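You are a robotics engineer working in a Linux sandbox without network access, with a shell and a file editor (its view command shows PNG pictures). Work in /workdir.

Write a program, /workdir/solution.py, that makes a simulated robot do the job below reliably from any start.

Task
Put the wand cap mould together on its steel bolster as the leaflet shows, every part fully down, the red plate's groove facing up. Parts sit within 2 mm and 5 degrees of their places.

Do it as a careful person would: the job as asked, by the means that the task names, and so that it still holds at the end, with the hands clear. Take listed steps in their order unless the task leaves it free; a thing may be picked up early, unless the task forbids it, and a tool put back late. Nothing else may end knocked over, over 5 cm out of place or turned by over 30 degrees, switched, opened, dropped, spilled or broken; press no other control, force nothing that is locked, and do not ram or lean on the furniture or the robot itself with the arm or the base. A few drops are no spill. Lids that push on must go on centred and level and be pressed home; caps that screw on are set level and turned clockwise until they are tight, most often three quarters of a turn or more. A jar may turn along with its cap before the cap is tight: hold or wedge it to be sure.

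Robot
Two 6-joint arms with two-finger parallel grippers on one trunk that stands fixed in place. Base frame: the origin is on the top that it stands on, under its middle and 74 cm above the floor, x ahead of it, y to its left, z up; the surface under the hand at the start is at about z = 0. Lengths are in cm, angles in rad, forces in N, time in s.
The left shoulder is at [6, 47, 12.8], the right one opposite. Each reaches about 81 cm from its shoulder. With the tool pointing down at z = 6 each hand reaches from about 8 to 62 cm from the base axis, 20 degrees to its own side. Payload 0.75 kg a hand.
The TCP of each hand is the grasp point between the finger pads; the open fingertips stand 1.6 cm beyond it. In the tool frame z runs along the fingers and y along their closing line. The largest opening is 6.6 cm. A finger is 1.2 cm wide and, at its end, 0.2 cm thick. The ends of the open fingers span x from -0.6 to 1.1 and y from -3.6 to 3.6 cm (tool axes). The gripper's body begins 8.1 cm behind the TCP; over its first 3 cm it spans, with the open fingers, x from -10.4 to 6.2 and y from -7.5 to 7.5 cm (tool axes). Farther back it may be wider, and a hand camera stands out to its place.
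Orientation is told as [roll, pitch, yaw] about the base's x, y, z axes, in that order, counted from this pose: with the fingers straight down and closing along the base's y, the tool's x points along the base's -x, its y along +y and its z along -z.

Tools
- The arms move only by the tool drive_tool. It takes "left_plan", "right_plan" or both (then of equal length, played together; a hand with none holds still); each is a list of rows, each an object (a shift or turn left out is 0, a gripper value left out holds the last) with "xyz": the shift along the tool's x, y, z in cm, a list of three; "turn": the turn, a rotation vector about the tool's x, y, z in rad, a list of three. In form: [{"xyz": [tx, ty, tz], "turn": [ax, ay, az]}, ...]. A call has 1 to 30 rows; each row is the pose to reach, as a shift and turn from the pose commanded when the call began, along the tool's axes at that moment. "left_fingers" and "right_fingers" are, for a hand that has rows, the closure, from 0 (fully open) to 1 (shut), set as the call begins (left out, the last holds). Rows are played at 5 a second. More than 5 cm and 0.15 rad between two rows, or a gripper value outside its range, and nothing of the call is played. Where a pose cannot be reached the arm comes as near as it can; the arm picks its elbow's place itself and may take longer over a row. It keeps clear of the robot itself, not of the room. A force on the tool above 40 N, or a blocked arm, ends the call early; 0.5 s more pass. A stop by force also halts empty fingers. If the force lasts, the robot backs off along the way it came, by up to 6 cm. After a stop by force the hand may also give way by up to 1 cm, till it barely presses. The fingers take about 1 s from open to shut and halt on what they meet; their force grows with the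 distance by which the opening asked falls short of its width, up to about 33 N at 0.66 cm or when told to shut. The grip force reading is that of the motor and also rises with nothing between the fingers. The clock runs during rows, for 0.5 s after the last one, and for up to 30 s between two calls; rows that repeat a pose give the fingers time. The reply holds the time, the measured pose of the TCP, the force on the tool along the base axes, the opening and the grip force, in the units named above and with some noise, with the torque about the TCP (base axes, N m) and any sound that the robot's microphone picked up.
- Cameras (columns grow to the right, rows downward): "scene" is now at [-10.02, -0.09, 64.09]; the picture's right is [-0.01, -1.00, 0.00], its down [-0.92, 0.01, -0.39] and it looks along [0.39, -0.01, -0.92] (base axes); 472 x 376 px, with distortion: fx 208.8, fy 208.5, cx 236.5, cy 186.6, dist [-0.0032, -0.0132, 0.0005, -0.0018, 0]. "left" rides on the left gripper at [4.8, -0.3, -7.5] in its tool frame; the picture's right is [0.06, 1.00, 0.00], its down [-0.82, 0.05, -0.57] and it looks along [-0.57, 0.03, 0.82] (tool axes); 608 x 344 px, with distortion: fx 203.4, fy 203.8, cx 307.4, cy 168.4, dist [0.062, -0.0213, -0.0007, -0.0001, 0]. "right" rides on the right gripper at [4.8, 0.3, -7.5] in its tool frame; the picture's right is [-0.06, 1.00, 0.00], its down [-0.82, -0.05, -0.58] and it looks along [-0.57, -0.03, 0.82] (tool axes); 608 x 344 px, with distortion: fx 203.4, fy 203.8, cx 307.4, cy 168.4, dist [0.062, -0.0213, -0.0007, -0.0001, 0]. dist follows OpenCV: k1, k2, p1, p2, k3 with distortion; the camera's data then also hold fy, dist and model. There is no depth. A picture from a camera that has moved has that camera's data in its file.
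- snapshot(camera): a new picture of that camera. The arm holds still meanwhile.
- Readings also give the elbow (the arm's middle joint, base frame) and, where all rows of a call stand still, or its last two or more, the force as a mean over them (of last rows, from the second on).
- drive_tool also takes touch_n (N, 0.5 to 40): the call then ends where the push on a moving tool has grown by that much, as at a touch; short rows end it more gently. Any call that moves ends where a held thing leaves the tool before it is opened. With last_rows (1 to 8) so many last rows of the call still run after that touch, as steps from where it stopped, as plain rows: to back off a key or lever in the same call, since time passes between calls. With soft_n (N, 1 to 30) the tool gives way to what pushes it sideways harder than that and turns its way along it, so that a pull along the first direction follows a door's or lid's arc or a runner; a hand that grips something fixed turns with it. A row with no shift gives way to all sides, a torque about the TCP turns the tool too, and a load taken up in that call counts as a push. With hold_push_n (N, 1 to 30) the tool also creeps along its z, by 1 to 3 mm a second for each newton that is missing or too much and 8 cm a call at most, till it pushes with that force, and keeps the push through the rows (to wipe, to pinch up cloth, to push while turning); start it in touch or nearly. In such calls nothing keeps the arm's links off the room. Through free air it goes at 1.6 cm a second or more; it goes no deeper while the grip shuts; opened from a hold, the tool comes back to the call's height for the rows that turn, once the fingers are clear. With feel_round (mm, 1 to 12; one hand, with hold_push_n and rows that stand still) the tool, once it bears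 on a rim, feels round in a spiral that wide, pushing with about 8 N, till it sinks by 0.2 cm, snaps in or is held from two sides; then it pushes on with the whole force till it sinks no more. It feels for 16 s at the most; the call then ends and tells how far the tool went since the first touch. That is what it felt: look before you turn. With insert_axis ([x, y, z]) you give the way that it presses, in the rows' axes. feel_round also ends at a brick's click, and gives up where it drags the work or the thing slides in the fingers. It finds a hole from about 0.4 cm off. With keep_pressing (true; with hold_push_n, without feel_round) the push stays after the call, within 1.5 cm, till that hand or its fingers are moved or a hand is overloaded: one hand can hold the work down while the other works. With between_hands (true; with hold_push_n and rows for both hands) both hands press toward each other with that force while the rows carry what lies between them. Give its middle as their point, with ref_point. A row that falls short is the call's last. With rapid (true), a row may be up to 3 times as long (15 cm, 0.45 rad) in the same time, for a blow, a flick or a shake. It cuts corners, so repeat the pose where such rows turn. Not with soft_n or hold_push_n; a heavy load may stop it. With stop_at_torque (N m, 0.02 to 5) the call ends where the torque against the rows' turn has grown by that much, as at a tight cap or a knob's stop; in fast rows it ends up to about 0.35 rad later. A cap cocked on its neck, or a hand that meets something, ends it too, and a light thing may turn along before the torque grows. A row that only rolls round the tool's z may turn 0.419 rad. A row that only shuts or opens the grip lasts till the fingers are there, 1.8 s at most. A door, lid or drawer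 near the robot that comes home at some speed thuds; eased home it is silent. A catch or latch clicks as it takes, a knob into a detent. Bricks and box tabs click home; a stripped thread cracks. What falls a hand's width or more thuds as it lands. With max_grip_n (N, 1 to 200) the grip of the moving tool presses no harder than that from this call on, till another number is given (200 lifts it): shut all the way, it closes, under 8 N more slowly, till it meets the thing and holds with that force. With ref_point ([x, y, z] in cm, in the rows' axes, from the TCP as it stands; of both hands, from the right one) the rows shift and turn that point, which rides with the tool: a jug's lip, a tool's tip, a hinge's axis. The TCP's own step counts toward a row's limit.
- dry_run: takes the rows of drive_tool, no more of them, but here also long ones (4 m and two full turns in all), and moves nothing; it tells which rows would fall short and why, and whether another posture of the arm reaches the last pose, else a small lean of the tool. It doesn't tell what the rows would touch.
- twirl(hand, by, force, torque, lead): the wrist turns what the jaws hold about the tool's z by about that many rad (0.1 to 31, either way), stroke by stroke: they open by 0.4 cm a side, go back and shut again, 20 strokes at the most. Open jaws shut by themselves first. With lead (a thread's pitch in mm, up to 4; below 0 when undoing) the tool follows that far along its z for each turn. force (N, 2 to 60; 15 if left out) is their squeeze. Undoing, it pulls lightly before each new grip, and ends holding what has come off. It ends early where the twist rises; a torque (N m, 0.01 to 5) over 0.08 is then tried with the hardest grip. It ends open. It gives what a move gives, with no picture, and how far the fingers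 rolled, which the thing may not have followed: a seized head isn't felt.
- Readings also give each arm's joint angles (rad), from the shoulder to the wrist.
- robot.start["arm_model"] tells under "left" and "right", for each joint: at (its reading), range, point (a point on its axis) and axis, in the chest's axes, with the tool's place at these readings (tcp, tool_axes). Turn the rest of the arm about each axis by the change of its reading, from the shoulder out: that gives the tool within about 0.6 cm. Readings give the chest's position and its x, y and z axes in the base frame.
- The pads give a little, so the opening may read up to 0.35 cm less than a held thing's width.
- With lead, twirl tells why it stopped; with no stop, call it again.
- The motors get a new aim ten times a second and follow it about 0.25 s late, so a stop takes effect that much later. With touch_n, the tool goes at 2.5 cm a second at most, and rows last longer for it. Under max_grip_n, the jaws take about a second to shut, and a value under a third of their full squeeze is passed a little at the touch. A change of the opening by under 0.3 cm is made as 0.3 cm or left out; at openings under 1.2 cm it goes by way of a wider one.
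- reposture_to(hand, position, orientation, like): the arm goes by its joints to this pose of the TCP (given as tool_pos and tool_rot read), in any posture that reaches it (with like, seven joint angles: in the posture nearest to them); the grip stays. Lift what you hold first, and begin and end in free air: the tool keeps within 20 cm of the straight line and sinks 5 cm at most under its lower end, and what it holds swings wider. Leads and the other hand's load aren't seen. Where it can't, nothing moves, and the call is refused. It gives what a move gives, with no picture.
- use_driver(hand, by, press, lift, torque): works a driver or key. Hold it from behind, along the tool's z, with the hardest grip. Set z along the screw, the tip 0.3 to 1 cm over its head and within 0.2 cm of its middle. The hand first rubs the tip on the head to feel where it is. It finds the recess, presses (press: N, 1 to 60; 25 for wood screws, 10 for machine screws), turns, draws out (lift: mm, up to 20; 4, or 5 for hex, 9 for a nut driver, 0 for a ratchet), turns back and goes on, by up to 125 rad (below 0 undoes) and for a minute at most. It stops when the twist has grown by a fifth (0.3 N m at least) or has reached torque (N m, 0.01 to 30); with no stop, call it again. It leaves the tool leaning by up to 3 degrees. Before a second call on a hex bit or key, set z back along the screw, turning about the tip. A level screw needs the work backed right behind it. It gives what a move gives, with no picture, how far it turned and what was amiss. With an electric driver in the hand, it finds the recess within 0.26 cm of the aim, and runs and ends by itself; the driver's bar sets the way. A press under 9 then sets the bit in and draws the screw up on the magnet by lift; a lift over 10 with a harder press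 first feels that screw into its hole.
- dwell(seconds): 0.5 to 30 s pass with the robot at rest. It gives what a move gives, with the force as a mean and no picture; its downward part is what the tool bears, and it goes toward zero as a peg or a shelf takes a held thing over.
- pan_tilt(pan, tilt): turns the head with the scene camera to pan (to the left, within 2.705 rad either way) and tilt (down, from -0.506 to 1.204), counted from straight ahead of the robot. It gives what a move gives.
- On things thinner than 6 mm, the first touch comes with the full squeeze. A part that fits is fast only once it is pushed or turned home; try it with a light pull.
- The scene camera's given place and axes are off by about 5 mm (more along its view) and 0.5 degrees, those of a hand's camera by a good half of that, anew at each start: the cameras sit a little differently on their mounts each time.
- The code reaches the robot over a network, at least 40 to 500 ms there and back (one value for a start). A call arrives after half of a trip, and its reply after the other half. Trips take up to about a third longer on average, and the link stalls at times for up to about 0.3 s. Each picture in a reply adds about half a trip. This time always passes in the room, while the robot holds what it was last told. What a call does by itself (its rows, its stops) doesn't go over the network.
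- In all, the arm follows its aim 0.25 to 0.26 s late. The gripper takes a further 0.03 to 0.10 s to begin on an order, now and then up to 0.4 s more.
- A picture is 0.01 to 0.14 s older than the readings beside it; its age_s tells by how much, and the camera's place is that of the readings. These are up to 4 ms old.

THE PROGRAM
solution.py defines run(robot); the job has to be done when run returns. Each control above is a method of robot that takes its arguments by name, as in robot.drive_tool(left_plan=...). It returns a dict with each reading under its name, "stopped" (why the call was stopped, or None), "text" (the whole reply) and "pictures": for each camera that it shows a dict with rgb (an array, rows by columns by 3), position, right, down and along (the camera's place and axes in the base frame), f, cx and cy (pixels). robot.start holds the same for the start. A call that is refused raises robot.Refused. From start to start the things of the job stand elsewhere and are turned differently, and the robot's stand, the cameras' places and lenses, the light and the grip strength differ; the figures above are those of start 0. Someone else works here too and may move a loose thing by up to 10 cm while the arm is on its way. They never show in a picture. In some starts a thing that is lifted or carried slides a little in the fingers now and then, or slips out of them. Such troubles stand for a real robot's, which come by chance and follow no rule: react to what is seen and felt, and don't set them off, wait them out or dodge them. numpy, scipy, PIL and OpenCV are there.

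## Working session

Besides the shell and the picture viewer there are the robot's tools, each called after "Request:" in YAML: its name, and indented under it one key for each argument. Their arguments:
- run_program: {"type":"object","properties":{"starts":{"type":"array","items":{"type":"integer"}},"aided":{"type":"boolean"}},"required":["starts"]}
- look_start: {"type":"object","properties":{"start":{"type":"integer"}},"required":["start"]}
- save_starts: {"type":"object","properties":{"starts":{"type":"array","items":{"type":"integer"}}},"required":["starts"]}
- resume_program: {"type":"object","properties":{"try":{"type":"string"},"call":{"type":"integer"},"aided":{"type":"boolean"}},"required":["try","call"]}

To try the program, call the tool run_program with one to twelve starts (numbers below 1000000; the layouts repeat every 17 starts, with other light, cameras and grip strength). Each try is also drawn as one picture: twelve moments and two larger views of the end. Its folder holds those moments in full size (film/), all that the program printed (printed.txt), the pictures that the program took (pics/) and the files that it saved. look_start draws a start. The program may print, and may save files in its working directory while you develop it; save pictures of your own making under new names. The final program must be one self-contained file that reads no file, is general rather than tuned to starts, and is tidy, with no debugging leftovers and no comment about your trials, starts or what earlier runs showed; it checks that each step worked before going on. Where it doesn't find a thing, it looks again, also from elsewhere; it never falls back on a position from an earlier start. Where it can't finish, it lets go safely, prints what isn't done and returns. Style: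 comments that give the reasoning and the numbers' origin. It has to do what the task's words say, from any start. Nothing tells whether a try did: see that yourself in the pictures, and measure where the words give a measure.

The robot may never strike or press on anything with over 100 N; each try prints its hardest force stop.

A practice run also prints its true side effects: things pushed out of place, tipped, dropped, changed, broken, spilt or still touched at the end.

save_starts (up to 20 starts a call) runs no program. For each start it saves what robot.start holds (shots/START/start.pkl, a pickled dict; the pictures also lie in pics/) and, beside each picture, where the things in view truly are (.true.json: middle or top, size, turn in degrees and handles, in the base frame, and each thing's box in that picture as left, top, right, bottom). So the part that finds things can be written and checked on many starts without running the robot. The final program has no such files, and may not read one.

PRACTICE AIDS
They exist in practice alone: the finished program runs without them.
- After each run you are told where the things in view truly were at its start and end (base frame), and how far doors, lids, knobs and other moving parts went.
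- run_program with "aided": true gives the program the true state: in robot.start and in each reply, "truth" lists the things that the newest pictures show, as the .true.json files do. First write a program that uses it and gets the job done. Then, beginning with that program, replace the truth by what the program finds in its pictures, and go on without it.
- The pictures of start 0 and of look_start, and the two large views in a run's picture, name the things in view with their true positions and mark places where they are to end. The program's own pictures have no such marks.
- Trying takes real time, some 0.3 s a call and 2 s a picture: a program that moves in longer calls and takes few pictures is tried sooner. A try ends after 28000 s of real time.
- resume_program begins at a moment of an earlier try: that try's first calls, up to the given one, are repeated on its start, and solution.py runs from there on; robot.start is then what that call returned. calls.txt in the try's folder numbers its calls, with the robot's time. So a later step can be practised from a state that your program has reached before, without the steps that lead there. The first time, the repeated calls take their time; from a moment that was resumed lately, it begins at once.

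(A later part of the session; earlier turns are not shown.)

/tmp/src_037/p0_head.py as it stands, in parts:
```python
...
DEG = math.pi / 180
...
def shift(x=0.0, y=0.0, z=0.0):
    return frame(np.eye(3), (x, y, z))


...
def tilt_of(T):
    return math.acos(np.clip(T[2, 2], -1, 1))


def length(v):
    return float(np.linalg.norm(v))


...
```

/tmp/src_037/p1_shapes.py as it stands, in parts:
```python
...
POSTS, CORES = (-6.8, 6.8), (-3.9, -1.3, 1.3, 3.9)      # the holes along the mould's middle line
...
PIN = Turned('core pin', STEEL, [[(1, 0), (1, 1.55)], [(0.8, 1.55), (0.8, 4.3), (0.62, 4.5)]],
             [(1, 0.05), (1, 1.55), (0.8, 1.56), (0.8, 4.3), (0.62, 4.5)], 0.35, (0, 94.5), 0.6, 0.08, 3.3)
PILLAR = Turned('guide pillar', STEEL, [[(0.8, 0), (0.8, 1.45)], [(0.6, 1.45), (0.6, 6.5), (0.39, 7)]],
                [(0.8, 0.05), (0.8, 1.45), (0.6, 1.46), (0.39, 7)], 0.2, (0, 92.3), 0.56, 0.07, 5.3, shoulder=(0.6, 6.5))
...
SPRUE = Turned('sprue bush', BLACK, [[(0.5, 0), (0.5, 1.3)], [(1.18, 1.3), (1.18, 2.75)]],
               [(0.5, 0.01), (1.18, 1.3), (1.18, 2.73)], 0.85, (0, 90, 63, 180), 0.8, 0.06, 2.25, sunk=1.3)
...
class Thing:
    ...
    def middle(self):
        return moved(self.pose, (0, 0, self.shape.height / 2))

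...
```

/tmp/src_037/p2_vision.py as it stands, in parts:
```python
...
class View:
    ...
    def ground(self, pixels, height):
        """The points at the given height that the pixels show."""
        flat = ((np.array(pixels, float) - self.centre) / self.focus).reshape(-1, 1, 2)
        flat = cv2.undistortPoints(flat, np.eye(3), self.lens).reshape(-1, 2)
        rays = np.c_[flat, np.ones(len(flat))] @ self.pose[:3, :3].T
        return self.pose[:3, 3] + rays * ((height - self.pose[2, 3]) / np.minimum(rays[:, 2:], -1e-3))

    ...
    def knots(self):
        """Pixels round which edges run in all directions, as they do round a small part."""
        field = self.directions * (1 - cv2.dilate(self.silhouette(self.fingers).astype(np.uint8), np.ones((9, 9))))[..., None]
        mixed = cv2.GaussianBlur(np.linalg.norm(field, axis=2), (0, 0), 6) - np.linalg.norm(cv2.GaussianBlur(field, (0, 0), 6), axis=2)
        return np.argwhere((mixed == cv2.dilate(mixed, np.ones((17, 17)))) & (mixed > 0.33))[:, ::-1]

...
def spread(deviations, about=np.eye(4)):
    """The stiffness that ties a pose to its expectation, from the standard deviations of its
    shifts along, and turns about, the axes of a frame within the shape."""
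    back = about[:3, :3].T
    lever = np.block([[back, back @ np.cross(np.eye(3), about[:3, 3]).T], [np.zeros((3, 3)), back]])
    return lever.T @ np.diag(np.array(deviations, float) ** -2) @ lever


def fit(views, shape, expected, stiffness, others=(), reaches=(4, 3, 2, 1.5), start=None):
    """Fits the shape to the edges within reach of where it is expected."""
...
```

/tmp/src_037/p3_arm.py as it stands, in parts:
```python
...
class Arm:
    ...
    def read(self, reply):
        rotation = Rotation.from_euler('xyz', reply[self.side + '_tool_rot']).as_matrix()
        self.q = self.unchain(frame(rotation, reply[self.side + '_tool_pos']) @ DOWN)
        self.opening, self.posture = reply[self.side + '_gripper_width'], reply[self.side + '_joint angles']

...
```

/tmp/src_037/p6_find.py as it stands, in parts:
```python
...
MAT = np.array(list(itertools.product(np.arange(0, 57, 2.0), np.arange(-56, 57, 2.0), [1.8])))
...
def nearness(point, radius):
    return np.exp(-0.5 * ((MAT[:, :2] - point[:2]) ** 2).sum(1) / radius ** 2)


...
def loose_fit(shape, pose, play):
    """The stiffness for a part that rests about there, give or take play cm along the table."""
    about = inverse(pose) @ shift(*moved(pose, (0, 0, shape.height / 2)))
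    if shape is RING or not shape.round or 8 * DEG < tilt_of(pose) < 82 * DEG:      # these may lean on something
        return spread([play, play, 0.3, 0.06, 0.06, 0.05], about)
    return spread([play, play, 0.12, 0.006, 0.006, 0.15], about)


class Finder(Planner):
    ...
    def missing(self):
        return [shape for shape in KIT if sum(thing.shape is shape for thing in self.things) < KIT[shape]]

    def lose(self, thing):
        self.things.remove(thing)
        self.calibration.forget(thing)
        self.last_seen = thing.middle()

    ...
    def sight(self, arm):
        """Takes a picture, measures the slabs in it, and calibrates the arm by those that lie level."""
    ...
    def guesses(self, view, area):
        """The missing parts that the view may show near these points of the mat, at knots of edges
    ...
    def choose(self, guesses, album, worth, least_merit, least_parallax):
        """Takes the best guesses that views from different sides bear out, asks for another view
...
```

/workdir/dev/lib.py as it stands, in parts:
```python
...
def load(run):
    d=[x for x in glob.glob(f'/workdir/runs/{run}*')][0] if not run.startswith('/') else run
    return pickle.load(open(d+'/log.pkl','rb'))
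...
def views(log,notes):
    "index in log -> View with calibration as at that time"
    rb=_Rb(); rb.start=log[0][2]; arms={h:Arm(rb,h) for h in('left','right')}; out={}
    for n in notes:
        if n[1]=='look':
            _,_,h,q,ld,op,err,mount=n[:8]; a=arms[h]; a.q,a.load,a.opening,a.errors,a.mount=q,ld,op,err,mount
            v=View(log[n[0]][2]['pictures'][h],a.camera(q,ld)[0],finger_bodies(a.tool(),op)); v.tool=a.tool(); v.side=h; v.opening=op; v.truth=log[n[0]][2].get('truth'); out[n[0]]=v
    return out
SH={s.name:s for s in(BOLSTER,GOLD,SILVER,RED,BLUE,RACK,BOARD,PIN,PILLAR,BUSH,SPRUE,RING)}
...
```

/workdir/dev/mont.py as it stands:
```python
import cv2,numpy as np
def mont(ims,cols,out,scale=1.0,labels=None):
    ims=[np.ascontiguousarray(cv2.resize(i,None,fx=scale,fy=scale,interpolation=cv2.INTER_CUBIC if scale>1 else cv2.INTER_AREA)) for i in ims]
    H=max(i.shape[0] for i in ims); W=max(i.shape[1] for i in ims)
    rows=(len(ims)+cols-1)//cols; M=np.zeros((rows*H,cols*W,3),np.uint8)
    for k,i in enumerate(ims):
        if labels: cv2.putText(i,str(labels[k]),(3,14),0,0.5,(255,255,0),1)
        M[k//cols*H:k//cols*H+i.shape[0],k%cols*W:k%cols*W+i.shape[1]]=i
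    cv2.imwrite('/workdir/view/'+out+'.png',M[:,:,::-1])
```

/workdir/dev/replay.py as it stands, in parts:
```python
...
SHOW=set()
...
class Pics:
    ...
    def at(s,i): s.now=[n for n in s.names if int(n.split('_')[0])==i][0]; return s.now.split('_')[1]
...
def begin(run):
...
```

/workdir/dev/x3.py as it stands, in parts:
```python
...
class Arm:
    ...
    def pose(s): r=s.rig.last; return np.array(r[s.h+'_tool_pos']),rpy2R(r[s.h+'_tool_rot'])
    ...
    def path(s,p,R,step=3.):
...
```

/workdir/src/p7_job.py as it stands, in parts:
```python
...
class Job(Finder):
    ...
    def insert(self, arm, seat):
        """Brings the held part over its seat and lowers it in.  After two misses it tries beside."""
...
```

```bash
cd /workdir; python - <<'E'
import sys; sys.path.insert(0,'/workdir/dev')
from mont import mont
import cv2,os
d='/workdir/runs/039_start112/pics/'
n=['374_right','394_right','397_right','400_right','416_right','589_right']
mont([cv2.imread(d+x+'.png')[...,::-1].copy() for x in n],2,'a',1,n)
E
```

```text
(no output)
```

View /workdir/view/a.png

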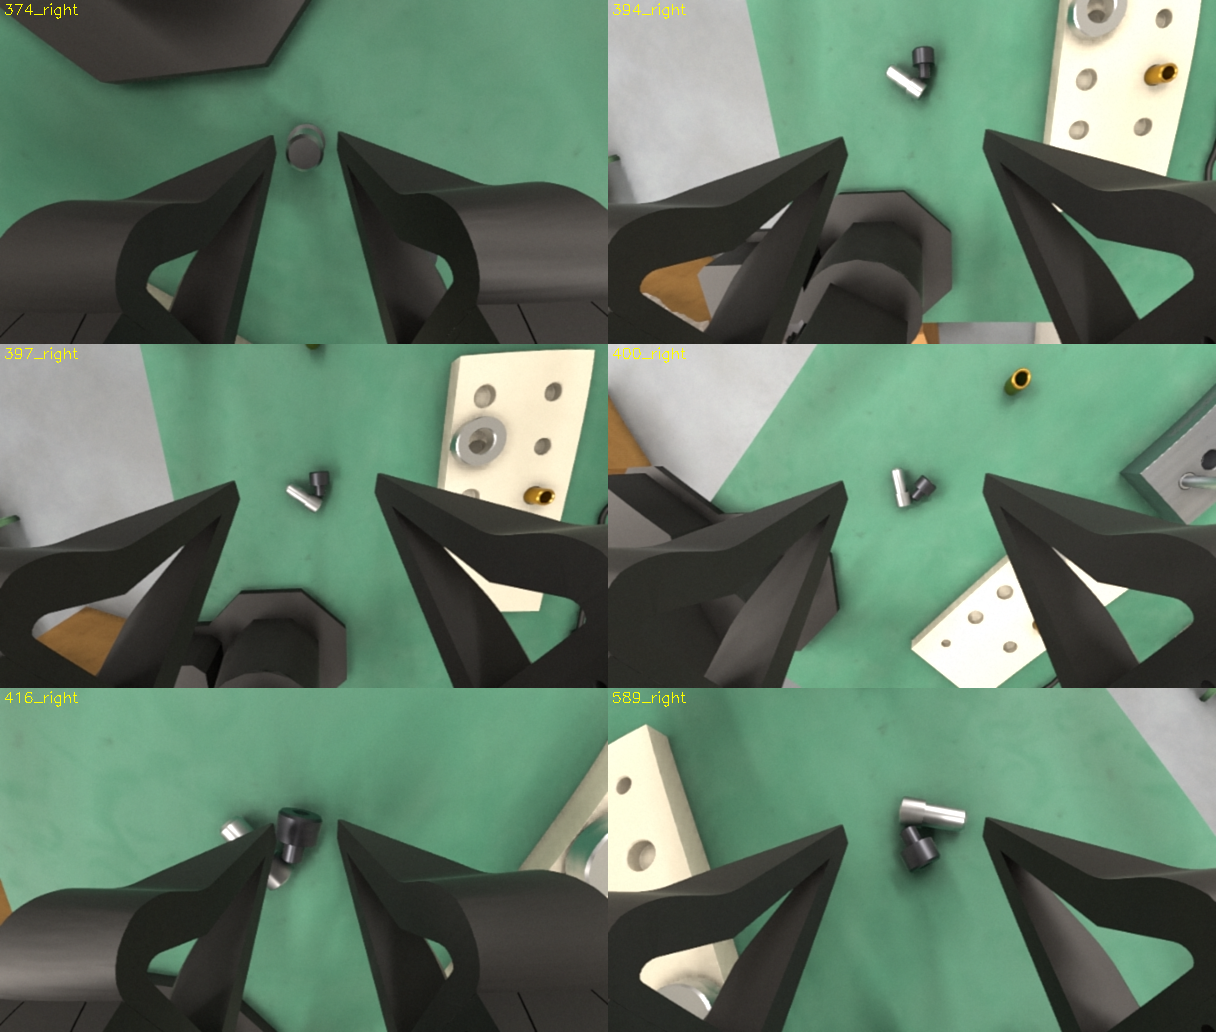

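```bash
cd /workdir; cat > dev/an91.py <<'E'
exec(open('/workdir/dev/replay.py').read())
job,arms,seq=begin('039_start112')
album=[];g=[];w=np.zeros(len(MAT))
for n,v in seq[14:]:
    album.append(v); g=job.choose(g+job.guesses(v,MAT),album,w,0.78,25*DEG)
for t in job.things: print(t.shape.name,t.middle().round(1))
for t in list(job.things):
    if t.shape is PIN and length(t.middle()[:2]-(12,-32.7))<2: job.lose(t)
base=list(job.things); SHOW|={'guess'}
for forget in 0,1:
    job.things=[t for t in base if not(forget and t.shape is SPRUE)]; job.finds=[]
    print('forget',forget,[s.name for s in job.missing()])
    album=[];g=[];area=MAT[nearness(np.array([12,-25.]),4)>0.3]
    for i in 394,397,400,404,409:
        v=job.sight(arms[RB.at(i)]); album.append(v); print(i,'knots',v.ground(v.knots(),1.5).round(0).tolist())
        g=job.choose(g+job.guesses(v,area),album,w,0.78,25*DEG)
        if not job.missing(): break
    print([(t.shape.name,t.middle().round(1),round(tilt_of(t.pose)/DEG)) for t in job.things if t not in base])
E
OMP_NUM_THREADS=1 python dev/an91.py 2>&1 | cut -c1-220 | tail -70
```

```text
409_right guess sprue bush @[ 13.47 -21.98   2.76]t180 y180 0.64 0.49
409_right guess sprue bush @[ 13.42 -21.54   2.77]t180 y-180 0.62 0.47
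409_right guess sprue bush @[ 13.02 -23.69   1.14]t90 y-92 0.77 0.48
409_right guess core pin @[ 13.12 -21.52  -0.01]t0 y-1 0.61 0.41
409_right guess core pin @[ 13.25 -21.61  -0.04]t0 y0 0.61 0.41
409_right guess core pin @[ 13.12 -21.52  -0.02]t0 y-1 0.60 0.41
409_right guess sprue bush @[ 13.44 -21.46   2.75]t180 y-180 0.54 0.47
409_right guess core pin @[ 13.93 -25.18   1.12]t94 y-78 0.57 0.51
409_right guess core pin @[ 11.69 -25.39   1.17]t94 y-115 0.55 0.51
409_right guess core pin @[ 10.81 -21.46   1.07]t95 y111 0.52 0.44
[]
forget 1 ['core pin', 'sprue bush']
394 knots [[30.0, -19.0, 2.0], [29.0, -19.0, 2.0], [36.0, -20.0, 2.0], [27.0, -20.0, 2.0], [13.0, -21.0, 2.0], [12.0, -22.0, 2.0], [9.0, -22.0, 2.0], [38.0, -24.0, 2.0], [30.0, -25.0, 2.0], [36.0, -26.0, 2.0], [13.0, -24
394_right guess sprue bush @[ 13.01 -23.68   1.14]t90 y-91 0.88 0.00
394_right guess core pin @[ 13.32 -23.56  -0.  ]t0 y0 0.53 0.00
394_right guess sprue bush @[ 12.62 -20.65   0.4 ]t64 y-71 0.63 0.00
394_right guess sprue bush @[ 12.61 -20.66   0.39]t64 y-71 0.62 0.00
394_right guess core pin @[ 10.36 -21.82   1.11]t94 y152 0.54 0.00
397 knots [[13.0, -9.0, 2.0], [40.0, -11.0, 2.0], [36.0, -14.0, 2.0], [30.0, -14.0, 2.0], [31.0, -19.0, 2.0], [36.0, -19.0, 2.0], [27.0, -20.0, 2.0], [13.0, -21.0, 2.0], [12.0, -22.0, 2.0], [9.0, -22.0, 2.0], [38.0, -25.
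397_right guess sprue bush @[ 13.41 -22.02  -0.02]t0 y-1 0.76 0.31
397_right guess sprue bush @[ 13.41 -22.01  -0.02]t0 y-1 0.76 0.31
397_right guess sprue bush @[ 13.33 -21.97   2.72]t180 y179 0.70 0.35
397_right guess sprue bush @[ 13.33 -21.97   2.72]t180 y-179 0.69 0.35
397_right guess sprue bush @[ 13.01 -23.68   1.14]t90 y-91 0.83 0.33
400 knots [[13.0, -7.0, 2.0], [13.0, -8.0, 2.0], [-12.0, -41.0, 2.0], [33.0, -0.0, 2.0], [9.0, -22.0, 2.0], [28.0, -6.0, 2.0], [29.0, -5.0, 2.0], [12.0, -22.0, 2.0], [33.0, -3.0, 2.0], [13.0, -21.0, 2.0], [-4.0, -39.0, 2
400_right guess sprue bush @[ 13.41 -22.01  -0.02]t0 y-1 0.77 0.31
400_right guess sprue bush @[ 13.34 -22.03  -0.02]t0 y1 0.77 0.31
400_right guess sprue bush @[ 13.41 -22.02  -0.02]t0 y-1 0.77 0.31
400_right guess sprue bush @[ 13.32 -21.71  -0.  ]t0 y0 0.77 0.31
400_right guess sprue bush @[ 13.33 -21.97   2.72]t180 y179 0.75 0.35
400_right guess sprue bush @[ 13.33 -21.97   2.72]t180 y-179 0.72 0.35
400_right guess sprue bush @[ 13.4  -21.57   2.77]t180 y-180 0.68 0.35
400_right guess sprue bush @[ 13.01 -23.68   1.14]t90 y-91 0.81 0.33
400_right guess sprue bush @[ 13.43 -21.47   2.75]t180 y-180 0.63 0.35
400_right guess core pin @[ 13.11 -21.52  -0.01]t0 y-1 0.59 0.31
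400_right guess core pin @[ 13.12 -21.54  -0.02]t0 y-1 0.59 0.31
400_right guess core pin @[ 13.89 -25.21   1.12]t94 y-78 0.57 0.33
404 knots [[9.0, -23.0, 2.0], [13.0, -25.0, 2.0], [12.0, -22.0, 2.0], [27.0, -39.0, 2.0], [13.0, -21.0, 2.0], [-5.0, 1.0, 2.0], [-7.0, 5.0, 2.0], [13.0, -8.0, 2.0], [28.0, -21.0, 2.0], [31.0, -20.0, 2.0], [43.0, -33.0, 2
404_right guess sprue bush @[ 13.34 -22.03  -0.02]t0 y1 0.75 0.31
404_right guess sprue bush @[ 13.32 -21.71  -0.  ]t0 y0 0.75 0.31
404_right guess sprue bush @[ 13.41 -22.01  -0.02]t0 y-1 0.74 0.31
404_right guess sprue bush @[ 13.33 -21.97   2.72]t180 y179 0.74 0.35
404_right guess sprue bush @[ 13.41 -22.02  -0.02]t0 y-1 0.73 0.31
404_right guess sprue bush @[ 13.33 -21.97   2.72]t180 y-179 0.72 0.35
404_right guess sprue bush @[ 13.4  -21.57   2.77]t180 y-180 0.66 0.35
404_right guess core pin @[ 13.11 -21.52  -0.01]t0 y-1 0.61 0.31
404_right guess core pin @[ 13.12 -21.54  -0.02]t0 y-1 0.61 0.31
404_right guess sprue bush @[ 13.01 -23.68   1.14]t90 y-91 0.75 0.33
404_right guess sprue bush @[ 13.43 -21.47   2.75]t180 y-180 0.59 0.35
404_right guess core pin @[ 13.89 -25.21   1.12]t94 y-78 0.59 0.33
404_right guess core pin @[ 11.69 -25.4    1.16]t94 y-114 0.54 0.33
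409 knots [[29.0, -14.0, 2.0], [29.0, -15.0, 1.0], [13.0, -21.0, 2.0], [28.0, -18.0, 2.0], [12.0, -22.0, 2.0], [9.0, -22.0, 2.0], [30.0, -19.0, 2.0], [28.0, -20.0, 2.0], [13.0, -24.0, 2.0], [36.0, -20.0, 2.0], [-12.0, -3
409_right guess sprue bush @[ 13.21 -21.99  -0.02]t0 y0 0.75 0.42
409_right guess sprue bush @[ 13.32 -21.71  -0.  ]t0 y0 0.73 0.42
409_right guess sprue bush @[ 13.34 -22.03  -0.02]t0 y1 0.72 0.42
409_right guess sprue bush @[ 13.41 -22.01  -0.02]t0 y-1 0.69 0.42
409_right guess sprue bush @[ 13.41 -22.02  -0.02]t0 y-1 0.69 0.42
409_right guess sprue bush @[ 13.33 -21.97   2.72]t180 y179 0.68 0.48
409_right guess sprue bush @[ 13.33 -21.97   2.72]t180 y-179 0.68 0.48
409_right guess sprue bush @[ 13.45 -21.99   2.76]t180 y180 0.65 0.49
409_right guess core pin @[ 13.11 -21.52  -0.01]t0 y-1 0.63 0.41
409_right guess sprue bush @[ 13.01 -23.68   1.14]t90 y-91 0.78 0.48
409_right guess core pin @[ 13.12 -21.54  -0.02]t0 y-1 0.63 0.41
409_right guess sprue bush @[ 13.4  -21.57   2.77]t180 y-180 0.61 0.47
409_right guess core pin @[ 13.24 -21.62  -0.03]t0 y0 0.61 0.41
409_right guess sprue bush @[ 13.43 -21.47   2.75]t180 y-180 0.55 0.47
409_right guess core pin @[ 13.89 -25.21   1.12]t94 y-78 0.58 0.51
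409_right guess core pin @[ 11.69 -25.4    1.16]t94 y-114 0.55 0.51
409_right guess core pin @[ 10.8  -21.45   1.08]t95 y110 0.51 0.43
[]
```

```bash
cd /workdir; ls -d runs/*/log.pkl | wc -l; cat > dev/an92.py <<'E'
exec(open('/workdir/dev/lib.py').read())
PITCH=2.65
def rivals(views,shape,found,st,others): return [fit(views,shape,found.pose@shift(x),st,others) for x in (-PITCH,PITCH)]
rows=[]
for run in sys.argv[1:]:
  for d in sorted(glob.glob(f'/workdir/runs/{run}*')):
    if not os.path.exists(d+'/log.pkl'): continue
    log,notes=load(d); V=views(log,notes); prev=None; bol=None
    for n in notes:
        if n[1]=='fit' and n[3]=='bolster': bol=n[4]
        if n[1]=='fit' and n[2] in('cal','pre','seat') and n[3] in('gold plate','silver plate','bolster') and n[5]>0.55:
            sh=SH[n[3]]; i=max(k for k in V if k<=n[0]); vs=[V[i]]; others=[]
            if n[2]=='cal' and n[3]=='bolster' and sum(r[0]==d and r[2]=='cal' and r[3]=='bolster' for r in rows)>5: continue
            if n[2]=='seat':
                others=[(s,bol@shift(x,0,0.8)) for x in POSTS for s in PILLAR.solids]+[(s,bol@shift(x,0,0.8)) for x in CORES for s in PIN.solids]
                st=spread([0.1,0.1,2,0.01,0.05,0.02])
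            else: st=loose_fit(sh,n[4],0.6) if n[2]=='pre' else spread([2,2,2,.1,.1,.1])
            f=fit(vs,sh,n[4],st,others); r=rivals(vs,sh,f,st,others)
            rows.append((d,n[0],n[2],n[3],f.support,f.count,[(x.support,x.count) for x in r]))
pickle.dump(rows,open('/tmp/an92.pkl','wb'))
for kind in 'cal','pre','seat':
  for name in 'bolster','gold plate','silver plate':
    R=[r for r in rows if r[2]==kind and r[3]==name]
    if R:
        m=np.array([r[4]-max(s for s,c in r[6]) for r in R]); print(kind,name,len(R),'margin pct 0,2,10,50:',np.percentile(m,[0,2,10,50]).round(2),'support',np.percentile([r[4] for r in R],[0,10,50]).round(2))
for r in rows:
    if r[4]-max(s for s,c in r[6])<0.04: print(r[0][-14:],r[1:4],round(r[4],2),r[5],[(round(float(s),2),c) for s,c in r[6]])
E
time OMP_NUM_THREADS=1 python dev/an92.py 037 025 024
```

```text
115
cal bolster 132 margin pct 0,2,10,50: [-0.21 -0.16 -0.06  0.23] support [0.13 0.3  0.96]
cal gold plate 80 margin pct 0,2,10,50: [0.06 0.09 0.14 0.23] support [0.72 0.8  0.95]
cal silver plate 230 margin pct 0,2,10,50: [-0.31  0.05  0.1   0.19] support [0.63 0.84 0.91]
pre gold plate 46 margin pct 0,2,10,50: [0.09 0.09 0.1  0.14] support [0.8  0.86 0.9 ]
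pre silver plate 49 margin pct 0,2,10,50: [0.06 0.07 0.1  0.14] support [0.71 0.72 0.8 ]
seat gold plate 42 margin pct 0,2,10,50: [-0.09 -0.06  0.    0.2 ] support [0.87 0.91 0.96]
seat silver plate 40 margin pct 0,2,10,50: [-0.02 -0.02  0.01  0.15] support [0.81 0.85 0.89]
ns/037_start90 (14, 'cal', 'bolster') 0.24 201 [(0.23, 225), (0.2, 174)]
ns/037_start90 (20, 'cal', 'bolster') 0.55 278 [(0.51, 278), (0.52, 269)]
ns/037_start90 (23, 'cal', 'bolster') 0.59 191 [(0.68, 226), (0.57, 156)]
ns/037_start90 (27, 'cal', 'bolster') 0.53 235 [(0.61, 252), (0.64, 237)]
ns/037_start90 (530, 'seat', 'silver plate') 0.92 125 [(0.76, 142), (0.94, 112)]
ns/037_start92 (14, 'cal', 'bolster') 0.23 206 [(0.19, 227), (0.2, 195)]
ns/037_start92 (17, 'cal', 'bolster') 0.34 265 [(0.35, 255), (0.35, 266)]
ns/037_start93 (13, 'cal', 'bolster') 0.23 191 [(0.24, 215), (0.24, 166)]
ns/037_start93 (19, 'cal', 'bolster') 0.54 278 [(0.51, 278), (0.57, 252)]
ns/037_start93 (460, 'seat', 'gold plate') 0.92 86 [(0.77, 105), (0.97, 77)]
ns/037_start93 (510, 'seat', 'silver plate') 0.81 116 [(0.79, 115), (0.77, 115)]
ns/037_start94 (13, 'cal', 'bolster') 0.24 237 [(0.31, 230), (0.27, 223)]
ns/037_start95 (463, 'seat', 'silver plate') 0.9 130 [(0.76, 147), (0.92, 118)]
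ns/037_start96 (13, 'cal', 'bolster') 0.44 237 [(0.43, 237), (0.5, 242)]
ns/037_start96 (16, 'cal', 'bolster') 0.56 278 [(0.61, 278), (0.58, 240)]
ns/037_start96 (23, 'cal', 'bolster') 0.58 229 [(0.55, 246), (0.66, 225)]
ns/037_start96 (26, 'cal', 'bolster') 0.3 278 [(0.28, 278), (0.35, 278)]
ns/037_start96 (30, 'cal', 'bolster') 0.47 172 [(0.46, 194), (0.45, 148)]
ns/037_start96 (508, 'seat', 'gold plate') 0.97 76 [(0.97, 71), (1.0, 68)]
ns/037_start96 (562, 'seat', 'silver plate') 0.91 112 [(0.83, 110), (0.93, 111)]
ns/037_start97 (14, 'cal', 'bolster') 0.2 245 [(0.18, 251), (0.16, 237)]
ns/037_start97 (471, 'seat', 'gold plate') 0.96 82 [(0.93, 79), (0.96, 82)]
ns/037_start97 (518, 'seat', 'silver plate') 0.92 145 [(0.64, 186), (0.9, 119)]
ns/037_start98 (452, 'seat', 'silver plate') 0.85 121 [(0.65, 139), (0.86, 111)]
ns/025_start81 (13, 'cal', 'bolster') 0.67 217 [(0.77, 219), (0.77, 196)]
ns/025_start81 (408, 'seat', 'gold plate') 0.99 85 [(0.96, 87), (0.98, 80)]
ns/025_start82 (14, 'cal', 'bolster') 0.13 248 [(0.1, 254), (0.11, 240)]
ns/025_start82 (650, 'seat', 'silver plate') 0.82 117 [(0.77, 118), (0.81, 116)]
ns/025_start83 (575, 'seat', 'gold plate') 0.87 83 [(0.88, 77), (0.84, 82)]
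ns/025_start83 (626, 'seat', 'silver plate') 0.92 122 [(0.9, 117), (0.88, 119)]
ns/025_start83 (653, 'cal', 'silver plate') 0.86 164 [(0.82, 154), (0.67, 179)]
ns/025_start84 (14, 'cal', 'bolster') 0.79 223 [(0.65, 222), (0.99, 236)]
ns/025_start84 (17, 'cal', 'bolster') 0.68 267 [(0.72, 250), (0.66, 271)]
ns/025_start86 (14, 'cal', 'bolster') 0.27 217 [(0.45, 225), (0.48, 197)]
ns/025_start86 (17, 'cal', 'bolster') 0.55 240 [(0.72, 223), (0.66, 253)]
ns/025_start87 (14, 'cal', 'bolster') 0.16 242 [(0.3, 246), (0.16, 241)]
ns/025_start87 (17, 'cal', 'bolster') 0.19 263 [(0.18, 255), (0.19, 261)]
ns/025_start87 (20, 'cal', 'bolster') 0.55 278 [(0.63, 278), (0.64, 267)]
ns/025_start88 (14, 'cal', 'bolster') 0.57 235 [(0.54, 230), (0.57, 245)]
ns/025_start88 (432, 'seat', 'gold plate') 0.9 87 [(0.77, 111), (0.98, 66)]
ns/024_start69 (14, 'cal', 'bolster') 0.65 213 [(0.6, 223), (0.62, 189)]
ns/024_start69 (17, 'cal', 'bolster') 0.37 238 [(0.26, 223), (0.36, 256)]
ns/024_start74 (14, 'cal', 'bolster') 0.15 229 [(0.17, 251), (0.22, 213)]
ns/024_start74 (23, 'cal', 'bolster') 0.2 185 [(0.22, 205), (0.2, 160)]
ns/024_start74 (27, 'cal', 'bolster') 0.31 247 [(0.35, 258), (0.23, 236)]
ns/024_start74 (514, 'seat', 'silver plate') 0.83 126 [(0.81, 126), (0.76, 126)]
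ns/024_start75 (14, 'cal', 'bolster') 0.26 269 [(0.34, 270), (0.23, 264)]
ns/024_start75 (17, 'cal', 'bolster') 0.4 278 [(0.56, 278), (0.56, 263)]
ns/024_start75 (24, 'cal', 'silver plate') 0.77 161 [(0.74, 131), (0.91, 163)]
ns/024_start75 (512, 'seat', 'silver plate') 0.86 120 [(0.77, 123), (0.85, 117)]
ns/024_start76 (14, 'cal', 'bolster') 0.27 192 [(0.29, 213), (0.22, 173)]
ns/024_start76 (23, 'cal', 'silver plate') 0.63 242 [(0.59, 225), (0.94, 242)]
ns/024_start76 (27, 'cal', 'silver plate') 0.78 160 [(0.73, 133), (0.93, 160)]
ns/024_start76 (416, 'seat', 'gold plate') 1.0 72 [(0.76, 104), (1.0, 59)]
ns/024_start77 (20, 'cal', 'bolster') 0.54 278 [(0.61, 278), (0.55, 261)]
real	0m52.909s
user	0m46.955s
sys	0m3.290s
```

```bash
cd /workdir; cat dev/ed.py; for f in an77 an79 an81 an82 an83 an84 state; do echo "== $f"; head -c 900 dev/$f.py; done; cat dev/exp_drop.py
```

```text
def edit(p,*pairs):
    s=open(p).read()
    for a,b in pairs:
        if isinstance(a,tuple):
            i=s.index(a[0]); j=s.index(a[1],i) if a[1] else len(s); s=s[:i]+b+s[j:]
        else:
            assert s.count(a)==1,(p,a,s.count(a)); s=s.replace(a,b)
    open(p,'w').write(s)
== an77
# replay of close looks with the present refit
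exec(open('/workdir/dev/an62.py').read().split("if __name__")[0])
bad=0;n_=0;t0=time.time()
for run in sys.argv[1:]:
    log,notes=load(run); V=views(log,notes); last={}
    pre=[n for n in notes if n[1]=='fit' and n[2]=='pre' and SH[n[3]].round]
    rb=_Rb(); rb.start=log[0][2]; F=Finder(rb); k=0
    for n in pre:
        while k<=n[0]:
            for t in log[k][2].get('truth') or ():
                if t['name'] in SHAPES and not SHAPES[t['name']].round: last[t['name']]=t
            k+=1
        v=V[n[0]]; sh=SH[n[3]]; th=Thing(sh,n[4]@inverse(motion(n[6])))
        T=[t for t in v.truth or () if t['name']==sh.name and length(np.array(t['centre'])-th.middle())<2]
        if not T: continue
        t=min(T,key=lambda t:length(np.array(t['centre'])-th.middle())); D=(Thing(sh,n[4]).middle()-t['centre'])*(1,1,0)
        F.things=[Thing(SHAP== an79
# drops: where the parts came to rest, and how long the recovery took
exec(open('/workdir/dev/lib.py').read())
exec(open('/workdir/dev/aid.py').read().split('def aided_survey')[0])
for run in sorted(r for r in os.listdir('/workdir/runs') if r.startswith(sys.argv[1])):
    log,notes=load(run)
    for n in notes:
        if n[1]=='trouble' and ('DROPPED' in n[2] or 'left the tool' in n[2] or 'slipped' in n[2]):
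            name=[m for m in notes if m[1]=='plan' and m[0]<n[0]][-1][2]
            d=[m for m in notes if m[1]=='dropped' and n[0]-3<=m[0]<=n[0]]
            end=next((m[0] for m in notes if m[0]>n[0] and m[1] in('lowered','failed')),len(log)-1)
            before={tuple(t['centre']) for i in range(max(0,n[0]-200),n[0]-6) for t in log[i][2].get('truth') or ()}
            T=[t for i in range(n[0]+1,end) for t in log[i][2].get('truth') or () if t['name'] in SHAPES and SHAPES[t['nam== an81
# natural slips: where the hand was, and where the part came to rest
exec(open('/workdir/dev/lib.py').read())
exec(open('/workdir/dev/aid.py').read().split('def aided_survey')[0])
for run in sorted(r for r in os.listdir('/workdir/runs') if '012'<=r<'026' and os.path.exists(f'/workdir/runs/{r}/log.pkl')):
    txt=open(f'/workdir/runs/{run}/printed.txt').read()
    if 'left the tool' not in txt and 'slipped' not in txt: print(run,'-'); continue
    log,notes=load(run)
    for n in notes:
        if n[1]=='trouble' and ('left the tool' in n[2] or 'slipped' in n[2]):
            pl=[m for m in notes if m[1]=='plan' and m[0]<n[0]][-1]; name=pl[2]; side=pl[3]
            sh=[m for m in notes if m[1]=='shut' and m[0]<n[0]][-1]
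            r=next(log[i][2] for i in range(n[0],0,-1) if side+'_tool_pos' in log[i][2])
            end=next((m[0] for m in notes if m[0]>n[0] and m[1] in('lowered','fai== an82
# plans make_handy offline for the logged cases
exec(open('/workdir/dev/lib.py').read())
exec(open('/workdir/dev/exp_resume.py').read().split('def run')[0])
class Stop(BaseException): pass
def note(*a):
    if a[0] in('shove','plan'): print(a[:-1], 'yaw %.0f lean %.0f'%(yaw_of(a[-1]@DOWN)/DEG,tilt_of(a[-1]@DOWN)/DEG)); raise Stop
for run,N,name,call in (('025_start81',878,'sprue bush',895),('025_start83',968,'sprue bush',1100),('025_start84',831,'silver plate',864),('025_start85',467,'gold plate',550),('025_start88',1053,'red plate',1077),('025_start88',548,'guide bush',600)):
    log,notes=load(run); j=load_state(f'/workdir/dev/state_{run}_{N}.pkl',None)
    c=[n[0] for n in notes if n[1]=='trouble' and 'as it lies' in n[2] and n[0]>N][0]
    if 'plate' in name: P=[n[4] for n in notes if n[1]=='fit' and n[2]=='examine' and n[0]<=c][-1]
    else:
        G=[n for n in notes if n[1]=='gue== an83
exec(open('/workdir/dev/lib.py').read())
for run in sys.argv[1:]:
    log,notes=load(run)
    for n in notes:
        if n[1]=='shoved':
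            s=[m for m in notes if m[1]=='shove' and m[0]<n[0]][-1]; side=s[3]
            for i in range(n[0]-5,n[0]+2):
                r=log[i][2]
                if side+'_ft_force' in r: print(run,i,np.round(r[side+'_tool_pos'],2),r[side+'_ft_force'],r[side+'_gripper_width'],len(log[i][1].get(side+'_plan',())))
            name={'silver plate':'silver cavity plate','gold plate':'gold stripper plate','red plate':'red runner plate'}.get(s[2],s[2])
            def tr(rng):
                for i in rng:
                    for t in log[i][2].get('truth') or ():
                        if t['name']==name: return t['centre'],t['tilt'],t['yaw']
            print('   truth',tr(range(n[0],0,-1)),'->',tr(range(n[0],len(log))))
== an84
# plans for an upside-down sprue at several places
exec(open('/workdir/dev/lib.py').read())
exec(open('/workdir/dev/exp_resume.py').read().split('def run')[0])
class Stop(BaseException): pass
def note(*a):
    if a[0] in('shove','plan'): print(a[0],a[2], 'lean to axis %.0f'%(tilt_of(a[-1]@DOWN)/DEG),end=' '); raise Stop
j=load_state('/workdir/dev/state_025_start83_968.pkl',None)
for a in j.arms:
    if a.held: th=a.held; a.held=None; a.grip=None; a.load=0
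    a.q=a.angles_for(j.rest(a)); a.opening=OPEN
for x,y in eval(sys.argv[1]):
    th.pose=shift(x,y,2.72)@turn('y',math.pi-0.001); t=time.process_time(); print((x,y),end=' ')
    try: j.make_handy(th)
    except Stop: pass
    except Trouble as e: print(e)
    print('cpu %.0f'%(time.process_time()-t),flush=True)
== state
# python dev/state.py SRC RUN CALL : replays the log through the program as it was, and pickles its state before call CALL+1
import glob,pickle,sys
src,run_,N=sys.argv[1],sys.argv[2],int(sys.argv[3])
for _f in sorted(glob.glob(src+'/p*.py')): exec(compile(open(_f).read(),_f,'exec'))
def note(*a): pass
if len(sys.argv)<5: exec(open('/workdir/dev/exp_drop.py').read())
log=pickle.load(open(f'/workdir/runs/{run_}/log.pkl','rb'))[0]
class Stop(BaseException): pass
class Replay:
    class Refused(Exception): pass
    def __init__(s): s.start=log[0][2]; s.i=0
    def __getattr__(s,k):
        def g(**a):
            if s.i==N: raise Stop
            s.i+=1; assert log[s.i][0]==k,(s.i,k,log[s.i][0])
            if 'refused' in log[s.i][2]: raise s.Refused(log[s.i][2]['refused'])
            return log[s.i][2]
        return g
r=Replay(); job=Job(r)
try: job.run()
except Stop: pass
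class P(pickle_drive = Planner.drive
_dropped, _rng = [], []
_P = {PIN: 0.2, PILLAR: 0.3, BUSH: 0.3}
def _dropping(self, arm, goal):
    if not _rng:
        _rng.append(np.random.default_rng(int(self.robot.start['pictures']['scene']['rgb'].astype(int).sum()) % 99991))
    thing, rng = arm.held, _rng[0]
    if thing and length((arm.tool() - goal)[:3, 3]) > 8 and _dropped.count(thing.shape) < KIT[thing.shape] and not getattr(thing, 'tested', False):
        thing.tested = True
        if rng.random() < _P.get(thing.shape, 0.55):
            _dropped.append(thing.shape)
            for path in itertools.islice(self.routes(arm, goal), 3):
                if arm.can_follow(path):
                    k = max(1, int(len(path) * rng.uniform(0.2, 0.85)))
                    arm.follow(path[:k])
                    arm.send([q + arm.lag(q, arm.heading) for q in path[k - 1:k + 4]],
                             **{arm.side + '_fingers': float(np.clip(1 - (thing.shape.width + 0.6) / OPEN, 0, 1))})
                    note('dropped', thing.shape.name, arm.tool() @ arm.grip)
                    arm.set_fingers(0)
                    raise Trouble('DROPPED ON PURPOSE')
    return _drive(self, arm, goal)
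Planner.drive = _dropping
_mount = Job.mount
def _go_on(self, seat):
    if not _mount(self, seat):
        print('FAILED', seat.shape.name)
        note('failed', seat.shape.name)
        return seat.shape.round
    return True
Job.mount = _go_on
```

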